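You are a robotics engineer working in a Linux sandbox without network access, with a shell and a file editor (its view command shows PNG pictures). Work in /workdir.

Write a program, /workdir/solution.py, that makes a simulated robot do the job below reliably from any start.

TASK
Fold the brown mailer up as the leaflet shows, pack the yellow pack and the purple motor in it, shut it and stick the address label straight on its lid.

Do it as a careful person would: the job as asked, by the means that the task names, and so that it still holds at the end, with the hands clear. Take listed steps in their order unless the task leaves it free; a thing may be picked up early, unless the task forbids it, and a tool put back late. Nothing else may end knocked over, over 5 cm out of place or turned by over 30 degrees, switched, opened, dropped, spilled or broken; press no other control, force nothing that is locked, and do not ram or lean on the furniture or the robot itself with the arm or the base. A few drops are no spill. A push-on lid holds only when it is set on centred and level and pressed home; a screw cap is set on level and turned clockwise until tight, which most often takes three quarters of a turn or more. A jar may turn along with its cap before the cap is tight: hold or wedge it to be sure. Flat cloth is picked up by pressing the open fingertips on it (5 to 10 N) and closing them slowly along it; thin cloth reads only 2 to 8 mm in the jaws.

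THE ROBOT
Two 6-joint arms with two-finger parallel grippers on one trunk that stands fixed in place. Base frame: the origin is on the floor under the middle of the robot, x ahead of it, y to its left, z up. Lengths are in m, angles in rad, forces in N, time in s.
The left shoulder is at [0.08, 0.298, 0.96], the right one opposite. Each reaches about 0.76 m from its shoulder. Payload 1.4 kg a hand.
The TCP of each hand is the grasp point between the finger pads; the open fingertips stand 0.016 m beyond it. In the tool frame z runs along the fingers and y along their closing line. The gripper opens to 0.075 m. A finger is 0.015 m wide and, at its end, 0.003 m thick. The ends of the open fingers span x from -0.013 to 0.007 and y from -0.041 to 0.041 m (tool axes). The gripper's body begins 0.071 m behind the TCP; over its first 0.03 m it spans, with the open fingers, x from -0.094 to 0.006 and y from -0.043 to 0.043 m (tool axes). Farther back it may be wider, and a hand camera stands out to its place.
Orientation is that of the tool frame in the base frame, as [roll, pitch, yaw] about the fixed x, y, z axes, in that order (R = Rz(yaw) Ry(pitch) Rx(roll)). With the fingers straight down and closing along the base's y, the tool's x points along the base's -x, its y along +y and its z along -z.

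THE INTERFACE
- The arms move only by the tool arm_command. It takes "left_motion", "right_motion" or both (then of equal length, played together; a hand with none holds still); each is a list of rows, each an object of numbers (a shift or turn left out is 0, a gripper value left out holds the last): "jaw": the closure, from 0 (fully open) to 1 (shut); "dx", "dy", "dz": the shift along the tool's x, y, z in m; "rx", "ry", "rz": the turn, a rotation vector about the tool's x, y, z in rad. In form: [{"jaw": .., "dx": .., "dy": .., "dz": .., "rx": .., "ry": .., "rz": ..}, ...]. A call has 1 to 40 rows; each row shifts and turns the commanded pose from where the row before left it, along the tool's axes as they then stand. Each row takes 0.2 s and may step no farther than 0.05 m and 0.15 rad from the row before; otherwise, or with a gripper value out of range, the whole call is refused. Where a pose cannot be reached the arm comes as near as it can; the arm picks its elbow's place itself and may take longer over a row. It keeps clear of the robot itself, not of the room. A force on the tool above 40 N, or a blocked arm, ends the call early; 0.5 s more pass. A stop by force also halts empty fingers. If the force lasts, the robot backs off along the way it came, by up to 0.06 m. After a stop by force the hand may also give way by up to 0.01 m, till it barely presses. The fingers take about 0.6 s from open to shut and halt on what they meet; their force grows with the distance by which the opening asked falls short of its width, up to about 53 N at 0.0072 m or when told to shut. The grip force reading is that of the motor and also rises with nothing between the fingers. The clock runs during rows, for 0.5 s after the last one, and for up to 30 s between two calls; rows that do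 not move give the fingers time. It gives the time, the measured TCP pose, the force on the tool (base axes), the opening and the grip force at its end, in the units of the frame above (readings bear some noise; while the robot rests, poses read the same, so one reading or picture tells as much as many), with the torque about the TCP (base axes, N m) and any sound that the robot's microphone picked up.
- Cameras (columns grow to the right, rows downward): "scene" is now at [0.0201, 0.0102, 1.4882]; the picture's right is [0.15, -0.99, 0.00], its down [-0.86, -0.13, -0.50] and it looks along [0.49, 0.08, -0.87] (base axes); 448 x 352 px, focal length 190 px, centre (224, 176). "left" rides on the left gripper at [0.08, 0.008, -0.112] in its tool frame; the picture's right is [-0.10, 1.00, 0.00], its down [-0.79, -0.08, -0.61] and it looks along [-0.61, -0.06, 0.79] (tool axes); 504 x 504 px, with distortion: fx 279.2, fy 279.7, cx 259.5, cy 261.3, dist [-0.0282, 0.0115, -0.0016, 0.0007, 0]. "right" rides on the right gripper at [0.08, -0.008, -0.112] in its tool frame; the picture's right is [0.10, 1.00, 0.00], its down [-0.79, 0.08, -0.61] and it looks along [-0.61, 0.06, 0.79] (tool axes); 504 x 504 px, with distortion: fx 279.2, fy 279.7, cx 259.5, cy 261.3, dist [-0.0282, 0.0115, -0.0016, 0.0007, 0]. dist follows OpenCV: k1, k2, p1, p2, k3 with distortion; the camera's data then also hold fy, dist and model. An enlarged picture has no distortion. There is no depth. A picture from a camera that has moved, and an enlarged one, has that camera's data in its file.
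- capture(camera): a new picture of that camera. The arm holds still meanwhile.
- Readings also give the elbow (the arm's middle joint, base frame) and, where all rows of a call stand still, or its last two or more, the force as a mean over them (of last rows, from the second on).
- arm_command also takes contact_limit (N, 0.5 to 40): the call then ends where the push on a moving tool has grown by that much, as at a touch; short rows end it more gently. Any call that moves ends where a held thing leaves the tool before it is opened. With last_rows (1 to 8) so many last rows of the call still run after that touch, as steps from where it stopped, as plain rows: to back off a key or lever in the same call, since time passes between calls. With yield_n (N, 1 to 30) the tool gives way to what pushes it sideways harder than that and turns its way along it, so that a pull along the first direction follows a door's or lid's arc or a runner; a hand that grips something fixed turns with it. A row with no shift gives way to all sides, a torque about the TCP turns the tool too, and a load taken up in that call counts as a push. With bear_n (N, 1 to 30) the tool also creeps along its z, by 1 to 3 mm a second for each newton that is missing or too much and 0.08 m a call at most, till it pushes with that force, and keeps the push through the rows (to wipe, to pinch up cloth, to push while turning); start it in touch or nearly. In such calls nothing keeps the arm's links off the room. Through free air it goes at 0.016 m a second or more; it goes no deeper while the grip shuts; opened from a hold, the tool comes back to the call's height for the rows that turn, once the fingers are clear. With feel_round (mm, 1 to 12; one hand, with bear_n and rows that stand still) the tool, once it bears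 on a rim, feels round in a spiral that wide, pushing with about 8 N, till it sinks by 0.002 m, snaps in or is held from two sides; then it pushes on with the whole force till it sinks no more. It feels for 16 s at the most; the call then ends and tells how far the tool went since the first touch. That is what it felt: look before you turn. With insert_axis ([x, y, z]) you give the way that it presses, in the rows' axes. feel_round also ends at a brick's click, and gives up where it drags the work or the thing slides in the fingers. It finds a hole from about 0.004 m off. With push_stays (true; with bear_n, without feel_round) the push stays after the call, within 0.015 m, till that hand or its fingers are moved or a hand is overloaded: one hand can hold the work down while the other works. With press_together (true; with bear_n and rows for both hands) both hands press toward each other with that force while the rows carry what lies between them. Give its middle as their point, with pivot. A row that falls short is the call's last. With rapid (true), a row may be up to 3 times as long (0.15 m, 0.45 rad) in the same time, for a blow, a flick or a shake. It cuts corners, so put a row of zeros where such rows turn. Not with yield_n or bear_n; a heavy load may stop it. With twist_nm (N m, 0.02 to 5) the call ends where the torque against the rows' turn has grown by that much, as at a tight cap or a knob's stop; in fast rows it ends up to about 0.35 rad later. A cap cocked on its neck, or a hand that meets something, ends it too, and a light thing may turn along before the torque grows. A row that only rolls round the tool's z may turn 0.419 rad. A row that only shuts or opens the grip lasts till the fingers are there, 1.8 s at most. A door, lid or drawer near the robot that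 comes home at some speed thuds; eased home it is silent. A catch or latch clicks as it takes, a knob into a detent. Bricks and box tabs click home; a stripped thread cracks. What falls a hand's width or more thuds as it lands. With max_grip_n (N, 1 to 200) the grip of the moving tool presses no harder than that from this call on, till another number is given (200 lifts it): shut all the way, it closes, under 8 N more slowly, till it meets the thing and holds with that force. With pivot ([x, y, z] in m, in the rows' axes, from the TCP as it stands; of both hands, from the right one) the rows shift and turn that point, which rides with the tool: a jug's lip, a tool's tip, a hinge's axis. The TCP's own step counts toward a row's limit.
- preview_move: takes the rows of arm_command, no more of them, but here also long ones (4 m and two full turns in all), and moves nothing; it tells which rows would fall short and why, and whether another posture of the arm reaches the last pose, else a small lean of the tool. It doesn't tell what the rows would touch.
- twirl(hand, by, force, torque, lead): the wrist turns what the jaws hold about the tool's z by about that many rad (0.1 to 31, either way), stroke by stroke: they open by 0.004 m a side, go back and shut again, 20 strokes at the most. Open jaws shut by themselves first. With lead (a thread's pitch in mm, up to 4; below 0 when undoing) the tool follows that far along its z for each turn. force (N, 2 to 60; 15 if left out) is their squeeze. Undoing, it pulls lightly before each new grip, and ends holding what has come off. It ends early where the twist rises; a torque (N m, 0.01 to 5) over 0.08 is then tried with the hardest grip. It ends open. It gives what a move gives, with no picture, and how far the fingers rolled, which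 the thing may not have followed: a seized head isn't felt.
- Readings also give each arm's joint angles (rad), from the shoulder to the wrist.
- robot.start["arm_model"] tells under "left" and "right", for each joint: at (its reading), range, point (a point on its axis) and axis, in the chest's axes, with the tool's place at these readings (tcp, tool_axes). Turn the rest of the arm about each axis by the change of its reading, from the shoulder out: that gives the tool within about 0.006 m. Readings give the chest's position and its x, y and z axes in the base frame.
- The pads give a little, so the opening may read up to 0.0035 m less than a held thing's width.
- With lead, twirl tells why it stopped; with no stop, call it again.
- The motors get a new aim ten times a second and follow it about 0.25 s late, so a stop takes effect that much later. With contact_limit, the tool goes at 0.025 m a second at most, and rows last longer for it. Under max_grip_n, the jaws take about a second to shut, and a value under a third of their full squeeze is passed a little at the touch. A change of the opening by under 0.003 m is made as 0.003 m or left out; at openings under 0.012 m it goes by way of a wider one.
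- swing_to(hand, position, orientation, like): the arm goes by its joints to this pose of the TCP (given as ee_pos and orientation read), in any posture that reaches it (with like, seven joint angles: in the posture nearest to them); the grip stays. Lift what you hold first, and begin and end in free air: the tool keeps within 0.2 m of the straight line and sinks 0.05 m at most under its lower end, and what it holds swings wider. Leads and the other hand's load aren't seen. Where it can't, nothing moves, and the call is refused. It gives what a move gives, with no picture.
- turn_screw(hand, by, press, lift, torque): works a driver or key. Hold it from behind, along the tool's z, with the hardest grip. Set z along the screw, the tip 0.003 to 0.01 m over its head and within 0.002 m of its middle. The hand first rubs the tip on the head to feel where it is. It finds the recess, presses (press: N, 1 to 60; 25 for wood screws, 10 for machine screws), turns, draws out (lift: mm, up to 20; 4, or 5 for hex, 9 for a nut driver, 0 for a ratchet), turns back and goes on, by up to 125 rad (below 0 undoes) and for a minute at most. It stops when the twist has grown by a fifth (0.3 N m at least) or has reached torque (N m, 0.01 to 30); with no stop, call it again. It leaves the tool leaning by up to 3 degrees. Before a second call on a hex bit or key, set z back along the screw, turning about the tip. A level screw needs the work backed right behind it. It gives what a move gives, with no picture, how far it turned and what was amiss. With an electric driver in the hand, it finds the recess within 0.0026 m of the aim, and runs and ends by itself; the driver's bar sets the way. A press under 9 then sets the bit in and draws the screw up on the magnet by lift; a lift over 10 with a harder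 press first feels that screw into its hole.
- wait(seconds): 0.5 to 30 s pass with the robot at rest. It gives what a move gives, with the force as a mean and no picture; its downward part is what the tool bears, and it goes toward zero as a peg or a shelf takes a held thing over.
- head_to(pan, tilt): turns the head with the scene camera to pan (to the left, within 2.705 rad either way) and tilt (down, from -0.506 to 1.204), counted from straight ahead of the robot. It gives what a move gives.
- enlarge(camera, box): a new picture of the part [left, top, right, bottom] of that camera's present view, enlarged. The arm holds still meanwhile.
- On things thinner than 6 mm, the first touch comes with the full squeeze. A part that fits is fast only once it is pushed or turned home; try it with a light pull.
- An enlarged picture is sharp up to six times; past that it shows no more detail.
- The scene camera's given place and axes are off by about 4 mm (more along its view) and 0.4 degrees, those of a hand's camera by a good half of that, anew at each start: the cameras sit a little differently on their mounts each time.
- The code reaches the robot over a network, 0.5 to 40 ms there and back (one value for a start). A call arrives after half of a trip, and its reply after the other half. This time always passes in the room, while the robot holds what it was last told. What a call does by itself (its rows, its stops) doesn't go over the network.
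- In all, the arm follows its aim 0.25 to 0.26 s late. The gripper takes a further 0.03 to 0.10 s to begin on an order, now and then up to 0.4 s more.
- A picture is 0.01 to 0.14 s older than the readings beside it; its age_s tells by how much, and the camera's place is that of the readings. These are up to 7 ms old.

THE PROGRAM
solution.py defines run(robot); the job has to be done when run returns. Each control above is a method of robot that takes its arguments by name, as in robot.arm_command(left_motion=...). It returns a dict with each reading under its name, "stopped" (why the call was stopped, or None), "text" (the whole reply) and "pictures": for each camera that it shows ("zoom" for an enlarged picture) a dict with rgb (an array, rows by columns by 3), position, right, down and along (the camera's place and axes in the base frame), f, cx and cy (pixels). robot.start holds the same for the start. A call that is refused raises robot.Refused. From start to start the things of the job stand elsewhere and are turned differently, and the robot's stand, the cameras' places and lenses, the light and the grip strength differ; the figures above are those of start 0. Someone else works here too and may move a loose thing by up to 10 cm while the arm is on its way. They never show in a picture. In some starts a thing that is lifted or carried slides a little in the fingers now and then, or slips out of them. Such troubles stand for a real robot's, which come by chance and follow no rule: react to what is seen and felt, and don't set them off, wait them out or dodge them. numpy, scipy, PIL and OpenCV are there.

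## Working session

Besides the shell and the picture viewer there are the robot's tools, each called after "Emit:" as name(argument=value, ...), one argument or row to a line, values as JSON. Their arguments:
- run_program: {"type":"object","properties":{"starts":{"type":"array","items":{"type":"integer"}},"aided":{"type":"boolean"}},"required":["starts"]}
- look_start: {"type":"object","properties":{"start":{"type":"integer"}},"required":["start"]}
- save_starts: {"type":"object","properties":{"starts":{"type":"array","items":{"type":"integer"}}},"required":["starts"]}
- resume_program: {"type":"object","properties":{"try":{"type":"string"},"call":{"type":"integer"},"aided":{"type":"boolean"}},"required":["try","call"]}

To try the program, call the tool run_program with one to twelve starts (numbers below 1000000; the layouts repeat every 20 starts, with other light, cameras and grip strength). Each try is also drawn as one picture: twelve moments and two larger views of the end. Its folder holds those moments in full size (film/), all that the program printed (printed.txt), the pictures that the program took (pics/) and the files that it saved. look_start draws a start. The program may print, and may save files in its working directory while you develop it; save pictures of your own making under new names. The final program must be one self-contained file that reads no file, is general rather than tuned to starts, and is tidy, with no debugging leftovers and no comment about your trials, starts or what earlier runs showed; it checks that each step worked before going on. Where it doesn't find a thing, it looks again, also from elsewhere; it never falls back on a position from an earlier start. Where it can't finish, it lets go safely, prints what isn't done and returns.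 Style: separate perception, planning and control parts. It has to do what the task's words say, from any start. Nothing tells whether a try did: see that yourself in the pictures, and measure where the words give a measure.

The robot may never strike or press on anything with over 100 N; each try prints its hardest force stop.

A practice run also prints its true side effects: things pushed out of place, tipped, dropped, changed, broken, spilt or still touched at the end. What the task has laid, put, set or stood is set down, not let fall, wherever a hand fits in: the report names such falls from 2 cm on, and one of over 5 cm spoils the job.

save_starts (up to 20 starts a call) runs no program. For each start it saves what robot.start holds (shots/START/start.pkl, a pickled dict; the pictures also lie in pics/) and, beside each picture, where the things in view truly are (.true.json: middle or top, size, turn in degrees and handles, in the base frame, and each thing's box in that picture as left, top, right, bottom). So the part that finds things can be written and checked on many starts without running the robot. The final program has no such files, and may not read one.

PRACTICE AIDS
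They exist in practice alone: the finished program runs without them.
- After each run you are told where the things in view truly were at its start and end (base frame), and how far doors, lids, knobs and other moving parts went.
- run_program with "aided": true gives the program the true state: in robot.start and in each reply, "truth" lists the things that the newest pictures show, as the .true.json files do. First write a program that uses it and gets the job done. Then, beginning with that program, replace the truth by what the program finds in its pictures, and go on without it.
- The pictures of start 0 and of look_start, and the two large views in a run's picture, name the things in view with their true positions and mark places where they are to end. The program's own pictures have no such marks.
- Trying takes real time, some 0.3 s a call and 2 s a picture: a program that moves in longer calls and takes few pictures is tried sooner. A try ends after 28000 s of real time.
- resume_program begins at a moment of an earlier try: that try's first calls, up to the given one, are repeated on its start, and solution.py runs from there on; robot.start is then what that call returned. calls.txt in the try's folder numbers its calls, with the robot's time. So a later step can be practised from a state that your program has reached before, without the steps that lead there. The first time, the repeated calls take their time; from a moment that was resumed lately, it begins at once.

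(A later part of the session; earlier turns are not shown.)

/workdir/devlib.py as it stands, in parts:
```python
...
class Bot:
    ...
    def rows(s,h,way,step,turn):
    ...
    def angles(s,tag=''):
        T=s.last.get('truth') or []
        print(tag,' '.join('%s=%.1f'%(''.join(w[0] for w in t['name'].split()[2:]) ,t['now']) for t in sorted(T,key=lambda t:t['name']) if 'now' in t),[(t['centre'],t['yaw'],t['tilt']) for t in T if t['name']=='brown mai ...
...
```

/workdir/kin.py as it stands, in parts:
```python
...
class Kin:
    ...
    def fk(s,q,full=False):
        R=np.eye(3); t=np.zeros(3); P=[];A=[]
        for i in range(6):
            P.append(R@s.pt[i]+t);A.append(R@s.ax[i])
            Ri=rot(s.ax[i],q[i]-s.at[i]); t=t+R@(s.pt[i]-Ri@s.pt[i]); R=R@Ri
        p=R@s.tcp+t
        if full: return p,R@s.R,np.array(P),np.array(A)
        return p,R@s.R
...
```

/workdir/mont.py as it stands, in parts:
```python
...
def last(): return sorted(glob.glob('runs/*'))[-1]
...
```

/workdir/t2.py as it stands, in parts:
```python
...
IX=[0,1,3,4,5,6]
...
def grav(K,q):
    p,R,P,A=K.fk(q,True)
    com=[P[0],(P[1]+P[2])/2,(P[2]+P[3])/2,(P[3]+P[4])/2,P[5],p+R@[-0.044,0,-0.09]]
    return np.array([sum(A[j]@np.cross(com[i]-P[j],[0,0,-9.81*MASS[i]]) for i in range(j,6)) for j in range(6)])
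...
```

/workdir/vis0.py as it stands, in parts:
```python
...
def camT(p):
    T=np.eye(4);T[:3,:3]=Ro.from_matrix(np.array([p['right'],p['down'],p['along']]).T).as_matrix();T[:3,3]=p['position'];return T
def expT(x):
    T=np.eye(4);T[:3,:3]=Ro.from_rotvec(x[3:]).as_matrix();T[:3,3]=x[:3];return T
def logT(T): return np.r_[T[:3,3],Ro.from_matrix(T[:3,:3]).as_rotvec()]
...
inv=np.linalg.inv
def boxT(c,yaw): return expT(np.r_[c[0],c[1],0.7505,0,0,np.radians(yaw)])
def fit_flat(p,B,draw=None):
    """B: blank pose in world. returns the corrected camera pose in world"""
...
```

View /workdir/v/a.png

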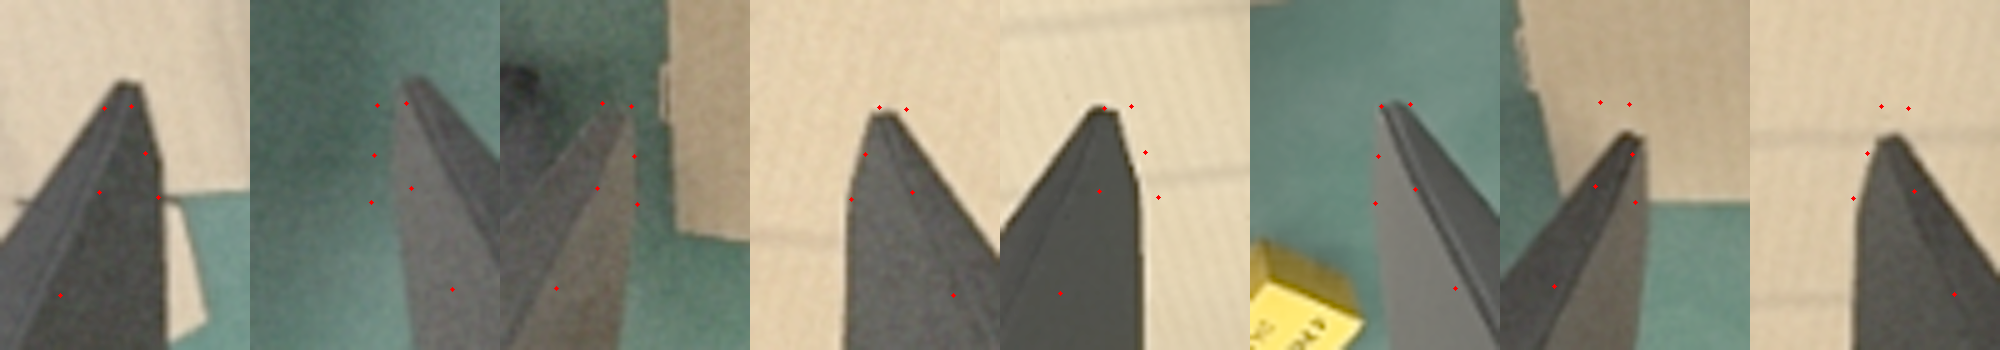

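```bash
cd /workdir; cat > t4.py <<'EOF'
exec(open('t2.py').read().split('for run in')[0])
import os
def T(K,q,dl=None):
    p,R,P,A=K.fk(q,True); X=np.eye(4);X[:3,:3]=R;X[:3,3]=p
    if dl is not None:
        for k in (1,2): d=P[k+1]-P[k]; X[:3,3]+=dl[k-1]*d/np.linalg.norm(d)
    return X
for run in ['012_start3','012_start9']:
    start,truth,data=pickle.load(open(f'runs/{run}/cal.pkl','rb'))
    m=truth['brown mailer']; B=boxT(m['centre'],m['yaw'])
    D=[];Ks={h:Kin(start,h) for h in ['left','right']}
    for d in data:
        K=Ks[d['h']]
        C,r=fit_flat(d['pic'],B)
        if np.isfinite(r).sum()<110 or np.nanmedian(abs(r))>0.3: continue
        q=np.array(d['joint angles'])[IX]; E=expT(np.r_[d['ee_pos'],Ro.from_euler('xyz',d['orientation']).as_rotvec()])
        Et=C@inv(camT(d['pic']))@E
        D.append((d['h'],q,E,Et,grav(K,q)))
    def res(x,mode):
        out=[]; Bn=B@expT(x[:6]*([1,1,1,1,1,1] if 'tilt' in mode else [1,1,1,0,0,1]))@inv(B)
        for h,q,E,Et,g in D:
            y=x[6:30] if h=='left' else x[30:54]; K=Ks[h]
            dq=y[:6]+x[54:60]*g
            Sh=expT(np.r_[K.pt[0],0,0,0])
            P=Sh@expT(y[12:18]*('base' in mode))@inv(Sh)@T(K,q+dq,y[18:20]*('len' in mode))@inv(T(K,q))@E@expT(y[6:12]); Q=Bn@Et
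            out+=[(P-Q)[:3,3]*1000,np.degrees(logT(P@inv(Q))[3:])*3]
        sg=np.r_[[0.05]*6,[0.003]*3,[0.005]*3,[0.004]*3,[0.01]*3,[0.003]*6]
        return np.r_[np.concatenate(out),x/np.r_[0.003,0.003,0.003,0.01,0.01,0.01,sg,sg,[0.02]*6]]
    for mode in ['tilt','len','base','base len']:
        s=least_squares(res,np.zeros(60),args=(mode,),x_scale=0.01); x=s.x
        print(run,mode,'rms',np.sqrt((s.fun[:-60].reshape(-1,6)**2).mean(0)),'blank',x[:3]*1000,np.degrees(x[3:6]),'flex',np.degrees(x[54:]))
        for y in x[6:30],x[30:54]: print('     off',np.degrees(y[:6]),'mount',1000*y[6:9],np.degrees(y[9:12]),'base',1000*y[12:15],np.degrees(y[15:18]),'len',1000*y[18:20])
EOF
python3 t4.py
```

```text
012_start3 tilt rms [0.7  0.61 0.37 0.26 0.38 0.4 ] blank [ -0.84 -12.4   -4.19] [-1.03 -0.06  0.27] flex [ 0.    0.05  0.06  0.43  0.87 -0.  ]
     off [-0.55  0.51 -0.1   2.51 -0.41  1.18] mount [-3.08 -1.87  0.4 ] [-0.17 -0.15  0.  ] base [0. 0. 0.] [-0.  0.  0.] len [-0.  0.]
     off [0.09 0.45 0.11 1.51 0.25 0.07] mount [ 0.9   0.48 -2.57] [ 0.1  -0.05 -0.01] base [-0.  0. -0.] [0. 0. 0.] len [0. 0.]
012_start3 len rms [0.81 0.72 1.09 0.56 0.57 0.55] blank [-1.15 -9.01 -0.76] [ 0.   -0.    0.25] flex [ 0.    0.09  0.1   0.52  0.23 -0.  ]
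     off [-0.54 -0.5  -0.16  2.17  0.11  1.06] mount [-3.31 -2.35  0.1 ] [-0.22 -0.11  0.  ] base [-0. -0.  0.] [-0.  0.  0.] len [-0.99  0.17]
     off [ 0.1  -0.75  0.11  1.23  0.66  0.01] mount [ 0.8   0.95 -2.68] [ 0.14 -0.06 -0.01] base [-0.  0.  0.] [-0. -0. -0.] len [-1.79  0.96]
012_start3 base rms [0.52 0.58 0.28 0.24 0.29 0.36] blank [-0.22 -5.14  0.05] [0.   0.   0.15] flex [-0.    0.02  0.06  0.46  0.45  0.  ]
     off [-0.14  0.61 -0.19  2.3  -0.46  1.47] mount [-2.96 -1.74  0.85] [-0.09 -0.18 -0.  ] base [5.41 2.18 0.38] [ 0.48 -0.79  0.01] len [-0.  0.]
     off [ 0.23  0.5  -0.13  1.45  0.16  0.35] mount [ 0.89  0.39 -1.92] [ 0.03 -0.05 -0.  ] base [ 3.74 -2.58 -0.48] [-0.4  -0.72  0.01] len [0. 0.]
012_start3 base len rms [0.5  0.57 0.28 0.23 0.28 0.36] blank [-0.03 -5.   -0.25] [-0.    0.    0.13] flex [0.   0.03 0.08 0.5  0.47 0.  ]
     off [-0.13  0.5  -0.19  2.25 -0.48  1.47] mount [-2.92 -1.78  1.32] [-0.1  -0.18 -0.  ] base [5.02 2.59 1.1 ] [ 0.45 -0.83  0.01] len [-0.15  1.18]
     off [ 0.22  0.33 -0.17  1.44  0.17  0.35] mount [ 0.88  0.41 -1.9 ] [ 0.03 -0.04 -0.  ] base [ 3.87 -2.65 -0.65] [-0.39 -0.72  0.01] len [-0.24  0.25]
012_start9 tilt rms [1.24 0.77 0.51 0.27 0.57 0.42] blank [-2.09 12.85 -3.5 ] [-0.89  0.42 -0.2 ] flex [-0.    0.08  0.01  0.24  0.95 -0.  ]
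     off [-0.06 -0.82  0.39 -3.88  0.76 -0.06] mount [-2.    0.54  0.31] [ 0.02 -0.08 -0.  ] base [ 0. -0.  0.] [ 0. -0.  0.] len [ 0. -0.]
     off [-0.3  -0.28  0.76 -5.16 -0.9   4.78] mount [ 4.93 -1.27 -4.59] [0.12 0.   0.06] base [ 0. -0. -0.] [ 0. -0. -0.] len [-0. -0.]
012_start9 len rms [1.26 0.9  1.02 0.46 0.58 0.62] blank [-1.37 14.86  0.74] [ 0.   -0.   -0.02] flex [-0.    0.06 -0.01  0.28  0.46 -0.  ]
     off [-0.09 -1.38  0.57 -4.2   0.78  0.07] mount [-1.98  0.56 -0.23] [ 0.06 -0.04 -0.  ] base [ 0. -0.  0.] [ 0. -0.  0.] len [-1.22 -1.65]
     off [-0.13 -0.17  0.52 -4.93 -0.2   4.43] mount [ 5.15 -0.89 -4.99] [ 0.18 -0.06  0.06] base [ 0.  0. -0.] [0. 0. 0.] len [ 1.24 -1.62]
012_start9 base rms [1.25 0.76 0.48 0.22 0.48 0.39] blank [-1.19  8.03 -0.63] [ 0.   -0.    0.05] flex [-0.    0.07  0.06  0.24  0.66 -0.  ]
     off [-0.16 -0.9   0.21 -4.23  0.85  0.06] mount [-2.04  0.48  1.15] [ 0.05 -0.05 -0.  ] base [-8.82  0.06 -0.46] [-0.28 -0.39  0.01] len [0. 0.]
     off [ 0.05 -0.18  0.34 -5.19 -0.9   4.89] mount [ 4.95 -1.24 -4.61] [0.11 0.02 0.06] base [-5.42 -2.42  1.58] [-0.63 -0.77  0.  ] len [-0. -0.]
012_start9 base len rms [1.23 0.78 0.4  0.21 0.46 0.39] blank [-1.21  7.82  0.14] [ 0.   -0.    0.04] flex [-0.    0.04  0.05  0.2   0.62 -0.  ]
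     off [-0.16 -0.53  0.14 -4.27  0.86  0.04] mount [-2.01  0.44  0.47] [ 0.05 -0.06 -0.  ] base [-8.58 -0.21  0.44] [-0.28 -0.38  0.01] len [-0.73 -0.85]
     off [ 0.06 -0.02  0.2  -4.89 -0.89  4.91] mount [ 4.95 -1.17 -4.79] [0.09 0.01 0.06] base [-5.29 -2.18 -0.68] [-0.67 -0.74  0.  ] len [ 1.59 -1.6 ]
```

```bash
cd /workdir
mkdir -p src; cat > src/a_geom.py <<'EOF'
import numpy as np
import cv2
from scipy.ndimage import map_coordinates
from scipy.optimize import least_squares
from scipy.spatial.transform import Rotation

HANDS = ("left", "right")
X, Y, Z = np.eye(3)
rad = np.radians


# ======================================================================================
# Geometry
# ======================================================================================
def unit(v):
    v = np.asarray(v, float)
    return v / np.linalg.norm(v)


def cross(a, b):
    return np.array([a[1] * b[2] - a[2] * b[1], a[2] * b[0] - a[0] * b[2], a[0] * b[1] - a[1] * b[0]])


def rot(vec):
    """Rotation matrix of a rotation vector."""
    return cv2.Rodrigues(np.asarray(vec, float))[0]


def rotvec(R):
    w = 0.5 * np.array([R[2, 1] - R[1, 2], R[0, 2] - R[2, 0], R[1, 0] - R[0, 1]])
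    s, c = np.sqrt(w @ w), 0.5 * (R[0, 0] + R[1, 1] + R[2, 2] - 1)
    if c < -0.9:
        return Rotation.from_matrix(R).as_rotvec()
    return w if s < 1e-9 else w * np.arctan2(s, c) / s


def pose(p=(0, 0, 0), R=None):
    T = np.eye(4)
    T[:3, 3] = p
    if R is not None:
        T[:3, :3] = R
    return T


def twist(x):
    """Pose of a shift followed by a rotation vector."""
    return pose(x[:3], rot(x[3:6]))


def inv(T):
    return pose(-T[:3, :3].T @ T[:3, 3], T[:3, :3].T)


def apply(T, P):
    return np.asarray(P, float) @ T[:3, :3].T + T[:3, 3]


def turn_about(point, vec):
    R = rot(vec)
    return pose(point - R @ point, R)


def shifted(T, d):
    return pose(T[:3, 3] + d, T[:3, :3])


def blend(A, B, s, point=(0, 0, 0)):
    """The pose a share s of the way from A to B, with the given tool point going straight."""
    R = A[:3, :3] @ rot(s * rotvec(A[:3, :3].T @ B[:3, :3]))
    return pose((1 - s) * apply(A, point) + s * apply(B, point) - R @ point, R)


def axes(z, x=None, y=None):
    """Tool axes with the fingers along z and the tool's x (or y) as near as can be to the given way."""
    z = unit(z)
    x = cross(y, z) if x is None else np.asarray(x, float)
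    x = unit(x - z * (x @ z))
    return np.column_stack([x, cross(z, x), z])


def wrap(a):
    return (a + np.pi) % (2 * np.pi) - np.pi


def yaw_of(T):
    return np.arctan2(T[1, 0], T[0, 0])


DOWN = axes(-Z, -X)
EOF
cat > src/b_arm.py <<'EOF'


# ======================================================================================
# Arm model
# ======================================================================================
JOINTS = [0, 1, 3, 4, 5, 6]
LINK_MASS = np.array([0, 1.4, 1.0, 0.45, 0.4, 0.75])
JOINT_FLEX = rad([0, 0.05, 0.06, 0.4, 0.6, 0.3])      # rad per N m, beyond the encoders
JOINT_STIFFNESS = np.array([80.0, 80.0, 80.0, 10.0, 10.0, 10.0])


class Arm:
    """Kinematics of one arm: as its motors read it, and as it truly stands after calibration."""

    def __init__(self, start, hand):
        m = start["arm_model"][hand]
        chest = np.array(start["chest position"])
        self.hand = hand
        self.at = np.array(m["at"])[JOINTS]
        self.range = np.array(m["range"])[JOINTS]
        self.point = np.array(m["point"])[JOINTS] + chest
        self.axis = np.array([unit(a) for a in np.array(m["axis"])[JOINTS]])
        self.tool = pose(np.array(m["tcp"]) + chest, Rotation.from_matrix(np.array(m["tool_axes"]).T).as_matrix())
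        self.set_errors(np.zeros(18))

    def set_errors(self, x):
        """x: six joint offsets, the twist of the arm's foot and that of its camera on the mount."""
        self.errors = np.array(x)
        foot = pose(self.point[0])
        self.offset, self.foot, self.mount = self.errors[:6], foot @ twist(x[6:12]) @ inv(foot), twist(x[12:18])

    def chain(self, q):
        """Tool pose, joint points and joint axes at these joint angles."""
        R, t, points, turned = np.eye(3), np.zeros(3), np.empty((6, 3)), np.empty((6, 3))
        for i in range(6):
            points[i], turned[i] = R @ self.point[i] + t, R @ self.axis[i]
            R = R @ rot(self.axis[i] * (q[i] - self.at[i]))
            t = points[i] - R @ self.point[i]
        return pose(t, R) @ self.tool, points, turned

    def sag(self, q):
        T, P, A = self.chain(q)
        com = np.array([P[0], (P[1] + P[2]) / 2, (P[2] + P[3]) / 2, (P[3] + P[4]) / 2, P[5],
                        apply(T, (-0.044, 0, -0.09))])
        mass = np.cumsum(LINK_MASS[::-1])[::-1]
        lever = np.cumsum((com * LINK_MASS[:, None])[::-1], 0)[::-1] - mass[:, None] * P
        return JOINT_FLEX * 9.81 * (A[:, 1] * lever[:, 0] - A[:, 0] * lever[:, 1])

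    def true_pose(self, q):
        return self.foot @ self.chain(q + self.offset + self.sag(q))[0]

    def solve(self, T, q, low, high, steps=40):
        """Joint angles of the bare chain for a pose, and by how much they miss it."""
        for _ in range(steps):
            now, P, A = self.chain(q)
            miss = np.r_[T[:3, 3] - now[:3, 3], 0.2 * rotvec(T[:3, :3] @ now[:3, :3].T)]
            if miss @ miss < 1e-10:
                break
            J = np.vstack([np.cross(A, now[:3, 3] - P).T, 0.2 * A.T])
            dq = np.linalg.solve(J.T @ J + 1e-5 * np.eye(6), J.T @ miss)
            new = np.clip(q + dq * min(1, 0.4 / np.abs(dq).max()), low, high)
            if np.abs(new - q).max() < 1e-6:
                break
            q = new
        return q, np.linalg.norm(miss)

    def joints_for(self, T, q):
        """Motor readings at which the tool truly stands at T, sought from q on, and the miss."""
        extra = self.offset + self.sag(q)
        real, miss = self.solve(inv(self.foot) @ T, q + extra, self.range[:, 0] + extra, self.range[:, 1] + extra)
        return real - self.offset - self.sag(real - extra), miss

    def lead(self, q, force, point):
        """How far the motors' aim must lead for the tool to push with this force at a tool point."""
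        T, P, A = self.chain(q + self.offset)
        torque = np.cross(A, apply(T, point) - P) @ force
        return torque * (1 / JOINT_STIFFNESS + JOINT_FLEX)
EOF
cat > dev.py <<'EOF'
import pickle,time,os
for f in ['a_geom','b_arm']: exec(open(f'/workdir/src/{f}.py').read())
np.set_printoptions(precision=4,suppress=True,linewidth=200)
class W:
    def __init__(s,T,jaw=None,F=None,pt=(0,0,0.016)): s.T,s.jaw,s.F,s.pt=T,jaw,np.zeros(3) if F is None else np.array(F,float),np.array(pt,float)
def at(p,R,pt=(0,0,0.016),jaw=None,F=None): return W(pose(np.array(p)-R@pt,R),jaw,F,pt)
class Bot:
    def __init__(s,robot,n):
        s.robot=robot; st=pickle.load(open(f'/workdir/shots/{n}/start.pkl','rb')); s.scene=st['pictures']['scene']
        s.arm={h:Arm(st,h) for h in HANDS}; cal=pickle.load(open(f'/workdir/cal{n}.pkl','rb'))
        for h in HANDS: s.arm[h].set_errors(cal[h])
        s.note(robot.start); s.log=[]; s.cmd={};s.way={};s.q={}
        for h in HANDS: s.sync(h)
    def note(s,r):
        if 'left_ee_pos' in r: s.r=r
        s.last=r; return r
    def joints(s,h): return np.array(s.r[h+'_joint angles'])[JOINTS]
    def read(s,h): return pose(s.r[h+'_ee_pos'],Rotation.from_euler('xyz',s.r[h+'_orientation']).as_matrix())
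    def true(s,h): return s.arm[h].true_pose(s.joints(h))
    def sync(s,h): s.cmd[h]=s.read(h); s.q[h]=s.joints(h); s.way[h]=W(s.true(h))
    def swing(s,h,w):
        A=s.arm[h]; q,e=A.joints_for(w.T,A.at); T=A.chain(q)[0]
        if e>1e-3: print('MISS',e)
        s.note(s.robot.swing_to(hand=h,position=T[:3,3].tolist(),orientation=Rotation.from_matrix(T[:3,:3]).as_euler('xyz').tolist())); s.cmd[h]=T; s.q[h]=q; s.way[h]=w
    def go(s,step=0.03,turn=0.13,left=None,right=None,**o):
        ways={h:w for h,w in (('left',left),('right',right)) if w}; rows={h:[] for h in ways}
        for k in range(max(map(len,ways.values()))):
            seg={h:w[k] for h,w in ways.items() if k<len(w)}; n=1
            for h,w in seg.items():
                a=s.way[h]; n=max(n,np.linalg.norm(apply(a.T,w.pt)-apply(w.T,w.pt))/step,np.linalg.norm(a.T[:3,3]-w.T[:3,3])/0.035,np.linalg.norm(rotvec(a.T[:3,:3].T@w.T[:3,:3]))/turn,np.linalg.norm(a.F-w.F)/2)
            n=int(np.ceil(n-1e-6))
            for h in ways:
                if h not in seg: rows[h]+=[{}]*n; continue
                a,w,A=s.way[h],seg[h],s.arm[h]
                for i in range(1,n+1):
                    q,e=A.joints_for(blend(a.T,w.T,i/n,w.pt),s.q[h]); s.q[h]=q
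                    if e>1e-3: print('MISS',h,k,round(e,3),q.round(2))
                    qc=q+A.lead(q,a.F,a.pt)*(1-i/n)+A.lead(q,w.F,w.pt)*i/n
                    T=A.chain(qc)[0]; D=inv(s.cmd[h])@T; d,r=D[:3,3],rotvec(D[:3,:3])
                    f=min(1,0.049/(np.linalg.norm(d)+1e-9),0.148/(np.linalg.norm(r)+1e-9)); d,r=d*f,r*f
                    s.cmd[h]=s.cmd[h]@twist(np.r_[d,r]); row=dict(zip(['dx','dy','dz','rx','ry','rz'],np.r_[d,r].tolist()))
                    if w.jaw is not None: row['jaw']=w.jaw
                    rows[h].append(row)
                s.way[h]=w
        n=len(next(iter(rows.values())))
        for k in range(0,n,40):
            r=s.note(s.robot.arm_command(**{h+'_motion':v[k:k+40] for h,v in rows.items()},**o))
            if 'click' in r['text'] or 'sound' in r['text'] or 'thud' in r['text']: print('SOUND',[l for l in r['text'].split('\n') if 'click' in l or 'sound' in l or 'thud' in l])
            if r['stopped']:
                print('STOP',r['stopped'][:150])
                for h in rows: s.sync(h)
                break
        for h in ways: s.log.append((h,s.cmd[h].copy(),s.joints(h),s.r[h+'_wrist_force'],s.r[h+'_moment']))
        return r
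    def jaw(s,h,j,n=1,**o): return s.note(s.robot.arm_command(**{h+'_motion':[{'jaw':j}]*n},**o))
    def show(s,h,tag=''):
        T=s.true(h); w=s.way[h]
        print(tag,h[0],'err',np.round(1000*(apply(T,w.pt)-apply(w.T,w.pt)),1),'rot',np.round(np.degrees(rotvec(T[:3,:3]@w.T[:3,:3].T)),1),'F',s.r[h+'_wrist_force'],'M',s.r[h+'_moment'],'open',s.r[h+'_opening'],s.r[h+'_grip_force'])
    def cap(s,c): return s.note(s.robot.capture(camera=c))['pictures'][c]
    def zoom(s,P,half=0.2):
        p=s.scene; d=np.array(P)-p['position']; z=d@p['along']
        u,v=p['cx']+p['f']*d@p['right']/z,p['cy']+p['f']*d@p['down']/z; w=p['f']*half/z
        return s.note(s.robot.enlarge(camera='scene',box=[int(u-w),int(v-w*.785),int(u+w),int(v+w*.785)]))['pictures']['zoom']
    def wait(s,t): s.note(s.robot.wait(seconds=t))
    def st(s,tag='',only=None):
        T=s.last.get('truth') or []
        A={''.join(w[0] for w in t['name'].split()[2:]):t['now'] for t in T if 'now' in t}
        print(tag,' '.join('%s=%.1f'%(k,A[k]) for k in sorted(A) if (k in only.split() if only else abs(A[k])>0.5)),*[(t['centre'],t['yaw'],t['tilt']) for t in T if t['name']=='brown mailer'])
    def box(s):
        t=[t for t in s.last['truth'] if t['name']=='brown mailer'][0]
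        return pose([t['centre'][0],t['centre'][1],0.7505],rot(Z*rad(t['yaw'])))
EOF
cat > t5.py <<'EOF'
exec(open('dev.py').read())
import vis0
for n in [3,9]:
    start,truth,data=pickle.load(open(f'runs/012_start{n}/cal.pkl','rb'))
    m=truth['brown mailer']; B=vis0.boxT(m['centre'],m['yaw']); cal={}
    for h in HANDS:
        A=Arm(start,h); D=[]
        for d in data:
            if d['h']!=h: continue
            C,r=vis0.fit_flat(d['pic'],B)
            if np.isfinite(r).sum()<110 or np.nanmedian(abs(r))>0.3: continue
            q=np.array(d['joint angles'])[JOINTS]; E=pose(d['ee_pos'],Rotation.from_euler('xyz',d['orientation']).as_matrix())
            q=A.solve(E,q,q-1,q+1)[0]
            D.append((q,C@inv(vis0.camT(d['pic']))@E))
        def res(x):
            A.set_errors(x); out=[]
            for q,Et in D:
                P=A.true_pose(q)@A.mount; out+=[(P-Et)[:3,3]*1000,np.degrees(rotvec(P[:3,:3]@Et[:3,:3].T))*3]
            return np.r_[np.concatenate(out),x/np.r_[0.01,0.02,0.02,0.06,0.06,0.06,[0.01]*3,[0.01]*3,[0.003]*3,[0.004]*3]]
        s=least_squares(res,np.zeros(18),x_scale=0.01,loss='soft_l1'); cal[h]=s.x
        print(n,h,np.sqrt((s.fun[:-18].reshape(-1,6)**2).mean(0)).round(2),np.degrees(s.x[:6]).round(2),(s.x[6:9]*1000).round(1),np.degrees(s.x[9:12]).round(2),(s.x[12:15]*1000).round(1))
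    pickle.dump(cal,open(f'cal{n}.pkl','wb'))
EOF
python3 t5.py
cat > solution.py <<'EOF'
exec(open('/workdir/dev.py').read())
def run(robot):
    b=Bot(robot,3); B=b.box(); P=lambda u,v,z: apply(B,[u,v,z]); c=P(0,0,0)
    b.swing('right',at([0.25,-0.4,0.93],DOWN))
    R0=rot(-Z*np.pi/2)@DOWN   # tool y -> +x
    inner=(0,0.039,0.016)
    def pz(a,z=0.0015,F=None,jaw=None): return at(P(-0.04,-0.044,z),rot(Y*rad(a))@R0,inner,F=F,jaw=jaw)
    b.go(left=[pz(-2.3,0.08)]); b.zoom(c,0.25)
    b.go(left=[pz(-2.3,0.008)]); b.show('left'); b.cap('left')
    b.go(left=[pz(-2.3)],step=0.004); b.show('left')
    w=pz(-2.3,F=[0,0,-12]); w.pt=np.array([0,0.02,0.016])
    b.go(left=[w]); b.show('left'); b.st()
    b.jaw('left',0.25,3,max_grip_n=8); b.show('left'); b.st(); b.cap('left')
    for a in (3,8,15,22,30,38,45):
        b.go(left=[pz(a,F=[0,0,-14])],turn=0.04); b.show('left',a); b.st()
    b.cap('left')
    b.jaw('left',0,2); b.st('open')
    b.go(left=[pz(45,0.1)]); b.st('away'); b.zoom(c,0.25); b.st()
    pickle.dump(b.log,open('log.pkl','wb'))
EOF
```

```text
3 left [0.52 0.57 0.29 0.23 0.28 0.37] [ 0.04  0.02  0.04  2.44 -0.46  1.54] [12.5  2.5 -1.4] [ 0.41 -0.85 -0.04] [-3.  -1.7  0.5]
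3 right [0.51 0.65 0.29 0.21 0.34 0.35] [0.07 0.01 0.05 1.6  0.19 0.4 ] [ 9.2 -1.6 -2.3] [-0.3  -0.8   0.07] [ 0.9  0.4 -2.5]
9 left [0.5  0.62 0.28 0.18 0.38 0.4 ] [-0.06 -0.58  0.02 -4.24  0.84  0.05] [-17.5  -0.7   1.1] [-0.28 -0.37  0.06] [-2.   0.5  1.7]
9 right [1.88 0.63 0.6  0.23 0.47 0.38] [ 0.04  0.29 -0.07 -5.14 -0.85  4.99] [-15.1  -5.2   3.7] [-0.61 -0.8   0.04] [ 4.5 -1.2 -3. ]
```

Emit:
run_program(
  starts=[3],
  aided=true,
)

```text
start 3: the program ran to its end; ended at 27 s after 20 calls; force stops 1, the hardest at 45 N; side effects: none; picture: runs/013_start3/film.png
truly, at the start (base frame, m): brown mailer middle [0.415, -0.01, 0.75], turned -90.0 degrees; yellow pack middle [0.58, 0.354, 0.762], turned -41.0 degrees; brown mailer inside top [0.419, -0.01, 0.752], turned -90.0 degrees; purple motor middle [0.569, 0.187, 0.767], turned 68.0 degrees; address label middle [0.418, -0.325, 0.824], turned -90.0 degrees; brown mailer left inner wall middle [0.415, 0.177, 0.75], turned to -0.0 degrees (shut 90.0, open 0.0); brown mailer left wall top middle [0.415, 0.142, 0.75], turned to -0.0 degrees (shut 90.0, open 0.0); brown mailer right front ear middle [0.332, -0.113, 0.75], turned to -0.0 degrees (shut 90.0, open 0.0); brown mailer left front ear middle [0.332, 0.093, 0.75], turned to -0.0 degrees (shut 90.0, open 0.0); brown mailer left outer wall middle [0.415, 0.106, 0.75], turned to -0.0 degrees (shut 90.0, open 0.0); brown mailer right wall top middle [0.415, -0.162, 0.75], turned to -0.0 degrees (shut 90.0, open 0.0); brown mailer right outer wall middle [0.415, -0.126, 0.75], turned to 0.0 degrees (shut 90.0, open 0.0); brown mailer right inner wall middle [0.415, -0.197, 0.75], turned to -0.0 degrees (shut 90.0,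 open 0.0); brown mailer front wall middle [0.331, -0.01, 0.75], turned to 0.0 degrees (shut 90.0, open 0.0); brown mailer left back ear middle [0.498, 0.093, 0.75], turned to 0.0 degrees (shut 90.0, open 0.0); brown mailer right back ear middle [0.498, -0.113, 0.75], turned to 0.0 degrees (shut 90.0, open 0.0)
truly, at the end (base frame, m): brown mailer middle [0.437, -0.023, 0.75], turned -89.0 degrees; yellow pack middle [0.58, 0.354, 0.762], turned -41.0 degrees; brown mailer inside top [0.441, -0.023, 0.752], turned -89.0 degrees; address label middle [0.418, -0.325, 0.824], turned -90.0 degrees; brown mailer front wall middle [0.353, -0.024, 0.751], turned to 0.1 degrees (shut 90.0, open 0.0); parcel board middle [0.49, -0.01, 0.744], turned -90.0 degrees; brown mailer left front ear middle [0.353, 0.078, 0.751], turned to 0.1 degrees (shut 90.0, open 0.0); brown mailer left outer wall middle [0.436, 0.093, 0.751], turned to 0.1 degrees (shut 90.0, open 0.0); brown mailer back wall middle [0.521, -0.022, 0.75], turned to 0.0 degrees (shut 90.0, open 0.0); brown mailer right front ear middle [0.356, -0.127, 0.751], turned to 0.1 degrees (shut 90.0, open 0.0); brown mailer right outer wall middle [0.439, -0.139, 0.751], turned to 0.1 degrees (shut 90.0, open 0.0); brown mailer left wall top middle [0.435, 0.129, 0.751], turned to -0.0 degrees (shut 90.0, open 0.0); brown mailer left back ear middle [0.518, 0.081, 0.751], turned to 0.1 degrees (shut 90.0, open 0.0); brown mailer right back ear middle [0.521, -0.125, 0.751], turned to 0.1 degrees (shut 90.0, open 0.0); brown mailer right wall top middle [0.439, -0.175, 0.751], turned to 0.1 degrees (shut 90.0, open 0.0); brown mailer left inner wall middle [0.435, 0.164, 0.751], turned to -0.0 degrees (shut 90.0, open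 0.0)
truly, parts that move: brown mailer left inner wall turns from 90 (shut) to 0 (open) degrees: -0 at the start, -0 to -0 on the way, -0 at the end; brown mailer left wall top turns from 90 (shut) to 0 (open) degrees: -0 at the start, -0 to -0 on the way, -0 at the end; brown mailer right front ear turns from 90 (shut) to 0 (open) degrees: -0 at the start, -0 to 0.1 on the way, 0.1 at the end; brown mailer left front ear turns from 90 (shut) to 0 (open) degrees: -0 at the start, -0 to 0.1 on the way, 0.1 at the end; brown mailer left outer wall turns from 90 (shut) to 0 (open) degrees: -0 at the start, -0 to 0.1 on the way, 0.1 at the end; brown mailer right wall top turns from 90 (shut) to 0 (open) degrees: -0 at the start, -0 to 0.1 on the way, 0.1 at the end; brown mailer right outer wall turns from 90 (shut) to 0 (open) degrees: 0 at the start, 0 to 0.1 on the way, 0.1 at the end; brown mailer right inner wall turns from 90 (shut) to 0 (open) degrees: -0 at the start, -0 to -0 on the way, -0 at the end
03] open 0.0749 0.0
 l err [-2.1  0.7 -1.9] rot [-0.2  0.5  0.1] F [0.9, -0.1, 11.5] M [0.03, -0.03, 0.03] open 0.0749 0.0
  ([0.415, -0.01, 0.75], -90.0, 0)
 l err [-1.6  0.9 -2.1] rot [-0.1  0.4  0.1] F [-1.0, 0.1, 12.0] M [0.01, -0.39, -0.03] open 0.0679 6.3
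  ([0.415, -0.01, 0.75], -90.0, 0)
3 l err [-0.7  1.8 -2.7] rot [ 0.4 -0.4  0.2] F [-1.7, 1.1, 14.1] M [0.09, -0.58, -0.11] open 0.0679 4.6
 fw=4.6 ([0.415, -0.01, 0.75], -90.0, 0)
8 l err [-2.   0.7 -3.4] rot [ 0. -0.  0.] F [-0.3, 1.0, 12.5] M [0.02, -0.45, 0.04] open 0.0612 0.1
  ([0.416, -0.01, 0.75], -90.0, 0)
15 l err [ 0.1  2.3 -4.7] rot [ 0.5 -0.5 -0.4] F [-1.4, 0.4, 12.5] M [0.07, -0.27, 0.03] open 0.0573 0.0
  ([0.416, -0.01, 0.75], -90.0, 0)
22 l err [ 0.6  3.  -6.1] rot [ 0.7 -0.6 -0.5] F [-1.2, 0.3, 12.3] M [0.04, -0.26, 0.01] open 0.0569 0.0
  ([0.416, -0.01, 0.75], -90.0, 0)
30 l err [ 0.2  2.4 -7.8] rot [ 0.7 -0.3 -0.6] F [-2.3, 1.5, 11.6] M [0.07, -0.21, 0.03] open 0.0569 0.0
  ([0.416, -0.01, 0.75], -90.0, 0)
MISS left 0 0.014 [ 0.71  1.26  0.73  1.54  1.19 -0.99]
MISS left 0 0.047 [ 0.7   1.34  0.58  1.54  1.17 -1.01]
MISS left 0 0.065 [ 0.69  1.44  0.37  1.53  1.16 -1.03]
STOP stopped in row 4 (left hand): the force on the tool passed its limit at 45 N (the readings are from after the stop); the commanded pose is now the mea
38 l err [0. 0. 0.] rot [0. 0. 0.] F [-5.7, 2.8, -0.1] M [-0.21, -0.28, 0.03] open 0.055 0.1
  ([0.421, -0.013, 0.75], -90.0, 0)
MISS left 0 0.004 [ 0.71  1.26  0.74  1.54  1.18 -0.92]
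MISS left 0 0.032 [ 0.7   1.32  0.62  1.54  1.17 -0.95]
MISS left 0 0.088 [ 0.7   1.47  0.3   1.53  1.15 -0.98]
MISS left 0 0.061 [ 0.69  1.51  0.26  1.54  1.14 -1.01]
MISS left 0 0.116 [ 0.68  1.31  0.63  1.54  1.13 -1.02]
MISS left 0 0.122 [ 0.68  1.32  0.63  1.54  1.12 -1.05]
MISS left 0 0.127 [ 0.67  1.32  0.63  1.53  1.11 -1.08]
45 l err [ 71.1 -54.5  -5.5] rot [-17.7 -22.2  -2.4] F [0.3, -1.4, 17.8] M [-0.07, -0.44, -0.02] open 0.0538 0.1
  ([0.437, -0.023, 0.75], -89.0, 0)
open  ([0.437, -0.023, 0.75], -89.0, 0)
MISS left 0 0.136 [ 0.67  1.29  0.63  1.53  1.11 -1.08]
MISS left 0 0.144 [ 0.67  1.26  0.63  1.53  1.11 -1.08]
MISS left 0 0.151 [ 0.67  1.23  0.63  1.52  1.11 -1.08]
MISS left 0 0.159 [ 0.67  1.2   0.63  1.52  1.11 -1.08]
MISS left 0 0.166 [ 0.67  1.16  0.63  1.51  1.11 -1.08]
MISS left 0 0.173 [ 0.67  1.13  0.63  1.5   1.11 -1.08]
MISS left 0 0.18 [ 0.66  1.1   0.63  1.49  1.11 -1.08]
away  ([0.437, -0.023, 0.75], -89.0, 0)
  ([0.437, -0.023, 0.75], -89.0, 0)
```

```bash
cd /workdir; sed -i "s/if e>1e-3: print('MISS',h,k,round(e,3),q.round(2))/if e>3e-3: raise RuntimeError(('MISS',h,k,round(e,3),q.round(2)))/" dev.py
cat > solution.py <<'EOF'
exec(open('/workdir/dev.py').read())
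def run(robot):
    b=Bot(robot,3); B=b.box(); P=lambda u,v,z: apply(B,[u,v,z]); c=P(0,0,0)
    RR=axes([0.1,0.6,-0.8],y=[-0.3,1,0]); RL=axes([0.7,-0.35,-0.6],x=-Z)
    b.go(right=[at(P(0,0,0.08),RR,jaw=1),at(P(0,0,0.002),RR)],left=[at(P(-0.1,-0.2,0.1),RL,jaw=1)])
    b.go(right=[at(P(0,0,0),RR,F=[0,0,-6]),at(P(0,-0.055,0),RR,F=[-2,0,-6])],step=0.01); b.show('right'); b.zoom(c,0.25); b.st()
    b.go(right=[at(P(0,-0.055,0),RR),at(P(0,-0.055,0.02),RR)])
    B=b.box()
    b.go(right=[at(P(0.045,-0.035,0.02),RR),at(P(0.045,-0.035,0),RR),at(P(0.045,-0.035,0),RR,F=[0,0,-15])]); b.show('right')
    def arc(a,r=0.055,d=0.0015): a=rad(a); return at(P(-0.03,-0.0515-r*np.cos(a)-d*np.sin(a),r*np.sin(a)-d*np.cos(a)),RL,pt=(-0.007,0,0.016))
    b.go(left=[arc(-25,0.09),arc(-20,0.06)]); b.cap('left')
    for a in (0,5,10,15,20,30,40,50,60):
        b.go(left=[arc(a)],step=0.005); b.show('left',a); b.st('    ')
    b.cap('left')
    for top in (60,90,110,130,150):
        b.go(left=[arc(a,0.052) for a in range(30,top+1,10)],step=0.01); b.show('left',top); b.st('    ')
        b.go(left=[arc(a,0.052) for a in range(top,9,-10)],step=0.01); b.st('   back')
        b.wait(8); b.st('   8s')
    b.cap('left');b.zoom(c,0.25); b.st()
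    pickle.dump(b.log,open('log.pkl','wb'))
EOF
```

```text
(no output)
```

Emit:
run_program(
  starts=[3],
  aided=true,
)

```text
start 3: the program ran to its end; ended at 87 s after 34 calls; force stops 0; side effects: motor mailer is still touched; picture: runs/014_start3/film.png
truly, at the start (base frame, m): brown mailer middle [0.415, -0.01, 0.75], turned -90.0 degrees; yellow pack middle [0.58, 0.354, 0.762], turned -41.0 degrees; brown mailer inside top [0.419, -0.01, 0.752], turned -90.0 degrees; purple motor middle [0.569, 0.187, 0.767], turned 68.0 degrees; address label middle [0.418, -0.325, 0.824], turned -90.0 degrees; brown mailer left inner wall middle [0.415, 0.177, 0.75], turned to -0.0 degrees (shut 90.0, open 0.0); brown mailer left wall top middle [0.415, 0.142, 0.75], turned to -0.0 degrees (shut 90.0, open 0.0); brown mailer right front ear middle [0.332, -0.113, 0.75], turned to -0.0 degrees (shut 90.0, open 0.0); brown mailer left front ear middle [0.332, 0.093, 0.75], turned to -0.0 degrees (shut 90.0, open 0.0); brown mailer left outer wall middle [0.415, 0.106, 0.75], turned to -0.0 degrees (shut 90.0, open 0.0); brown mailer right wall top middle [0.415, -0.162, 0.75], turned to -0.0 degrees (shut 90.0, open 0.0); brown mailer right outer wall middle [0.415, -0.126, 0.75], turned to 0.0 degrees (shut 90.0, open 0.0); brown mailer right inner wall middle [0.415, -0.197, 0.75], turned to -0.0 degrees (shut 90.0, open 0.0); brown mailer front wall middle [0.331, -0.01, 0.75], turned to 0.0 degrees (shut 90.0, open 0.0); brown mailer left back ear middle [0.498, 0.093, 0.75], turned to 0.0 degrees (shut 90.0, open 0.0); brown mailer right back ear middle [0.498, -0.113, 0.75], turned to 0.0 degrees (shut 90.0, open 0.0)
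truly, at the end (base frame, m): brown mailer middle [0.409, -0.01, 0.75], turned -90.0 degrees; yellow pack middle [0.58, 0.354, 0.762], turned -41.0 degrees; brown mailer inside top [0.413, -0.01, 0.752], turned -90.0 degrees; purple motor middle [0.569, 0.187, 0.767], turned 68.0 degrees; address label middle [0.418, -0.325, 0.824], turned -90.0 degrees; brown mailer right front ear middle [0.327, -0.113, 0.75], turned to 0.0 degrees (shut 90.0, open 0.0); brown mailer front wall middle [0.326, -0.01, 0.75], turned to 0.0 degrees (shut 90.0, open 0.0); brown mailer right outer wall middle [0.409, -0.126, 0.75], turned to 0.0 degrees (shut 90.0, open 0.0); brown mailer right wall top middle [0.409, -0.162, 0.75], turned to -0.0 degrees (shut 90.0, open 0.0); brown mailer right back ear middle [0.492, -0.113, 0.75], turned to 0.0 degrees (shut 90.0, open 0.0); parcel board middle [0.49, -0.01, 0.744], turned -90.0 degrees; brown mailer back wall middle [0.493, -0.01, 0.75], turned to -0.0 degrees (shut 90.0, open 0.0); brown mailer right inner wall middle [0.409, -0.197, 0.75], turned to -0.0 degrees (shut 90.0, open 0.0); brown mailer left front ear middle [0.327, 0.092, 0.75], turned to 0.0 degrees (shut 90.0, open 0.0); brown mailer left outer wall middle [0.409, 0.106, 0.75], turned to 0.0 degrees (shut 90.0, open 0.0); brown mailer left back ear middle [0.492, 0.092, 0.75], turned to 0.0 degrees (shut 90.0, open 0.0)
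truly, parts that move: brown mailer left inner wall turns from 90 (shut) to 0 (open) degrees: -0 at the start, -0 to -0 on the way, -0 at the end; brown mailer left wall top turns from 90 (shut) to 0 (open) degrees: -0 at the start, -0 to -0 on the way, -0 at the end; brown mailer right front ear turns from 90 (shut) to 0 (open) degrees: -0 at the start, -0 to -0 on the way, 0 at the end; brown mailer left front ear turns from 90 (shut) to 0 (open) degrees: -0 at the start, -0 to -0 on the way, 0 at the end; brown mailer left outer wall turns from 90 (shut) to 0 (open) degrees: -0 at the start, -0 to -0 on the way, 0 at the end; brown mailer right wall top turns from 90 (shut) to 0 (open) degrees: -0 at the start, -0 to -0 on the way, -0 at the end; brown mailer right outer wall turns from 90 (shut) to 0 (open) degrees: 0 at the start, 0 to 0 on the way, 0 at the end; brown mailer right inner wall turns from 90 (shut) to 0 (open) degrees: -0 at the start, -0 to -0 on the way, -0 at the end
0.2 -0.6] F [0.7, 0.0, 16.6] M [0.06, 0.12, 0.0] open 0.0 39.9
0 l err [-80.6  69.3 126.5] rot [0.3 0.3 0.4] F [-1.5, -0.6, 0.1] M [0.02, -0.01, 0.03] open 0.0 39.8
      ([0.409, -0.01, 0.75], -90.0, 0)
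5 l err [-81.4  68.5 126. ] rot [0.3 0.3 0.2] F [0.3, -0.5, -1.8] M [-0.06, -0.04, -0.06] open 0.0 40.2
      ([0.409, -0.01, 0.75], -90.0, 0)
10 l err [-80.5  68.8 126.5] rot [0.2 0.3 0.2] F [-1.1, 0.3, -1.1] M [-0.02, -0.02, 0.01] open 0.0 40.2
      ([0.409, -0.01, 0.75], -90.0, 0)
15 l err [-80.2  68.3 126.6] rot [0.1 0.3 0.4] F [0.0, 0.1, -0.9] M [-0.04, 0.0, 0.02] open 0.0 40.0
      ([0.409, -0.01, 0.75], -90.0, 0)
20 l err [-80.9  68.4 125.7] rot [0.2 0.4 0.3] F [-0.3, -0.1, 0.2] M [-0.02, 0.0, 0.01] open 0.0 40.5
      ([0.409, -0.01, 0.75], -90.0, 0)
30 l err [-81.   68.8 125.4] rot [0.3 0.4 0.3] F [-0.1, -0.2, -1.1] M [0.0, 0.02, 0.03] open 0.0 40.3
      ([0.409, -0.01, 0.75], -90.0, 0)
40 l err [-80.1  67.5 125.7] rot [0.1 0.4 0.3] F [-0.9, 0.4, -0.2] M [-0.02, -0.03, 0.01] open 0.0 40.6
      ([0.409, -0.01, 0.75], -90.0, 0)
50 l err [-80.2  68.3 124.9] rot [0.2 0.6 0.3] F [0.8, 0.2, -1.0] M [-0.01, -0.05, 0.04] open 0.0 40.1
      ([0.409, -0.01, 0.75], -90.0, 0)
60 l err [-80.7  68.2 126.2] rot [-0.1  0.7  0.3] F [-0.7, 0.3, 0.3] M [-0.01, -0.02, 0.05] open 0.0 40.4
      ([0.409, -0.01, 0.75], -90.0, 0)
60 l err [-80.4  69.4 126.4] rot [-0.   0.7  0.2] F [0.0, 0.0, -1.1] M [-0.04, 0.0, 0.01] open 0.0 40.2
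      ([0.409, -0.01, 0.75], -90.0, 0)
   back  ([0.409, -0.01, 0.75], -90.0, 0)
   8s  ([0.409, -0.01, 0.75], -90.0, 0)
90 l err [-80.8  69.3 123.3] rot [0.1 0.8 0.2] F [-2.2, 0.5, -1.6] M [-0.08, -0.04, 0.04] open 0.0 39.9
      ([0.409, -0.01, 0.75], -90.0, 0)
   back  ([0.409, -0.01, 0.75], -90.0, 0)
   8s  ([0.409, -0.01, 0.75], -90.0, 0)
110 l err [-83.1  69.5 123.8] rot [0.2 1.2 0.1] F [-1.6, 1.1, 0.8] M [0.04, 0.04, 0.03] open 0.0 40.4
      ([0.409, -0.01, 0.75], -90.0, 0)
   back  ([0.409, -0.01, 0.75], -90.0, 0)
   8s  ([0.409, -0.01, 0.75], -90.0, 0)
130 l err [-83.4  68.3 124.4] rot [-0.   0.9  0. ] F [-0.7, 0.5, 0.7] M [0.01, 0.0, -0.02] open 0.0 39.9
      ([0.409, -0.01, 0.75], -90.0, 0)
   back  ([0.409, -0.01, 0.75], -90.0, 0)
   8s  ([0.409, -0.01, 0.75], -90.0, 0)
150 l err [-82.1  66.9 125.4] rot [-0.3  1.  -0.1] F [0.2, 0.3, 1.5] M [0.1, 0.09, 0.01] open 0.0 40.0
      ([0.409, -0.01, 0.75], -90.0, 0)
   back  ([0.409, -0.01, 0.75], -90.0, 0)
   8s  ([0.409, -0.01, 0.75], -90.0, 0)
  ([0.409, -0.01, 0.75], -90.0, 0)
```

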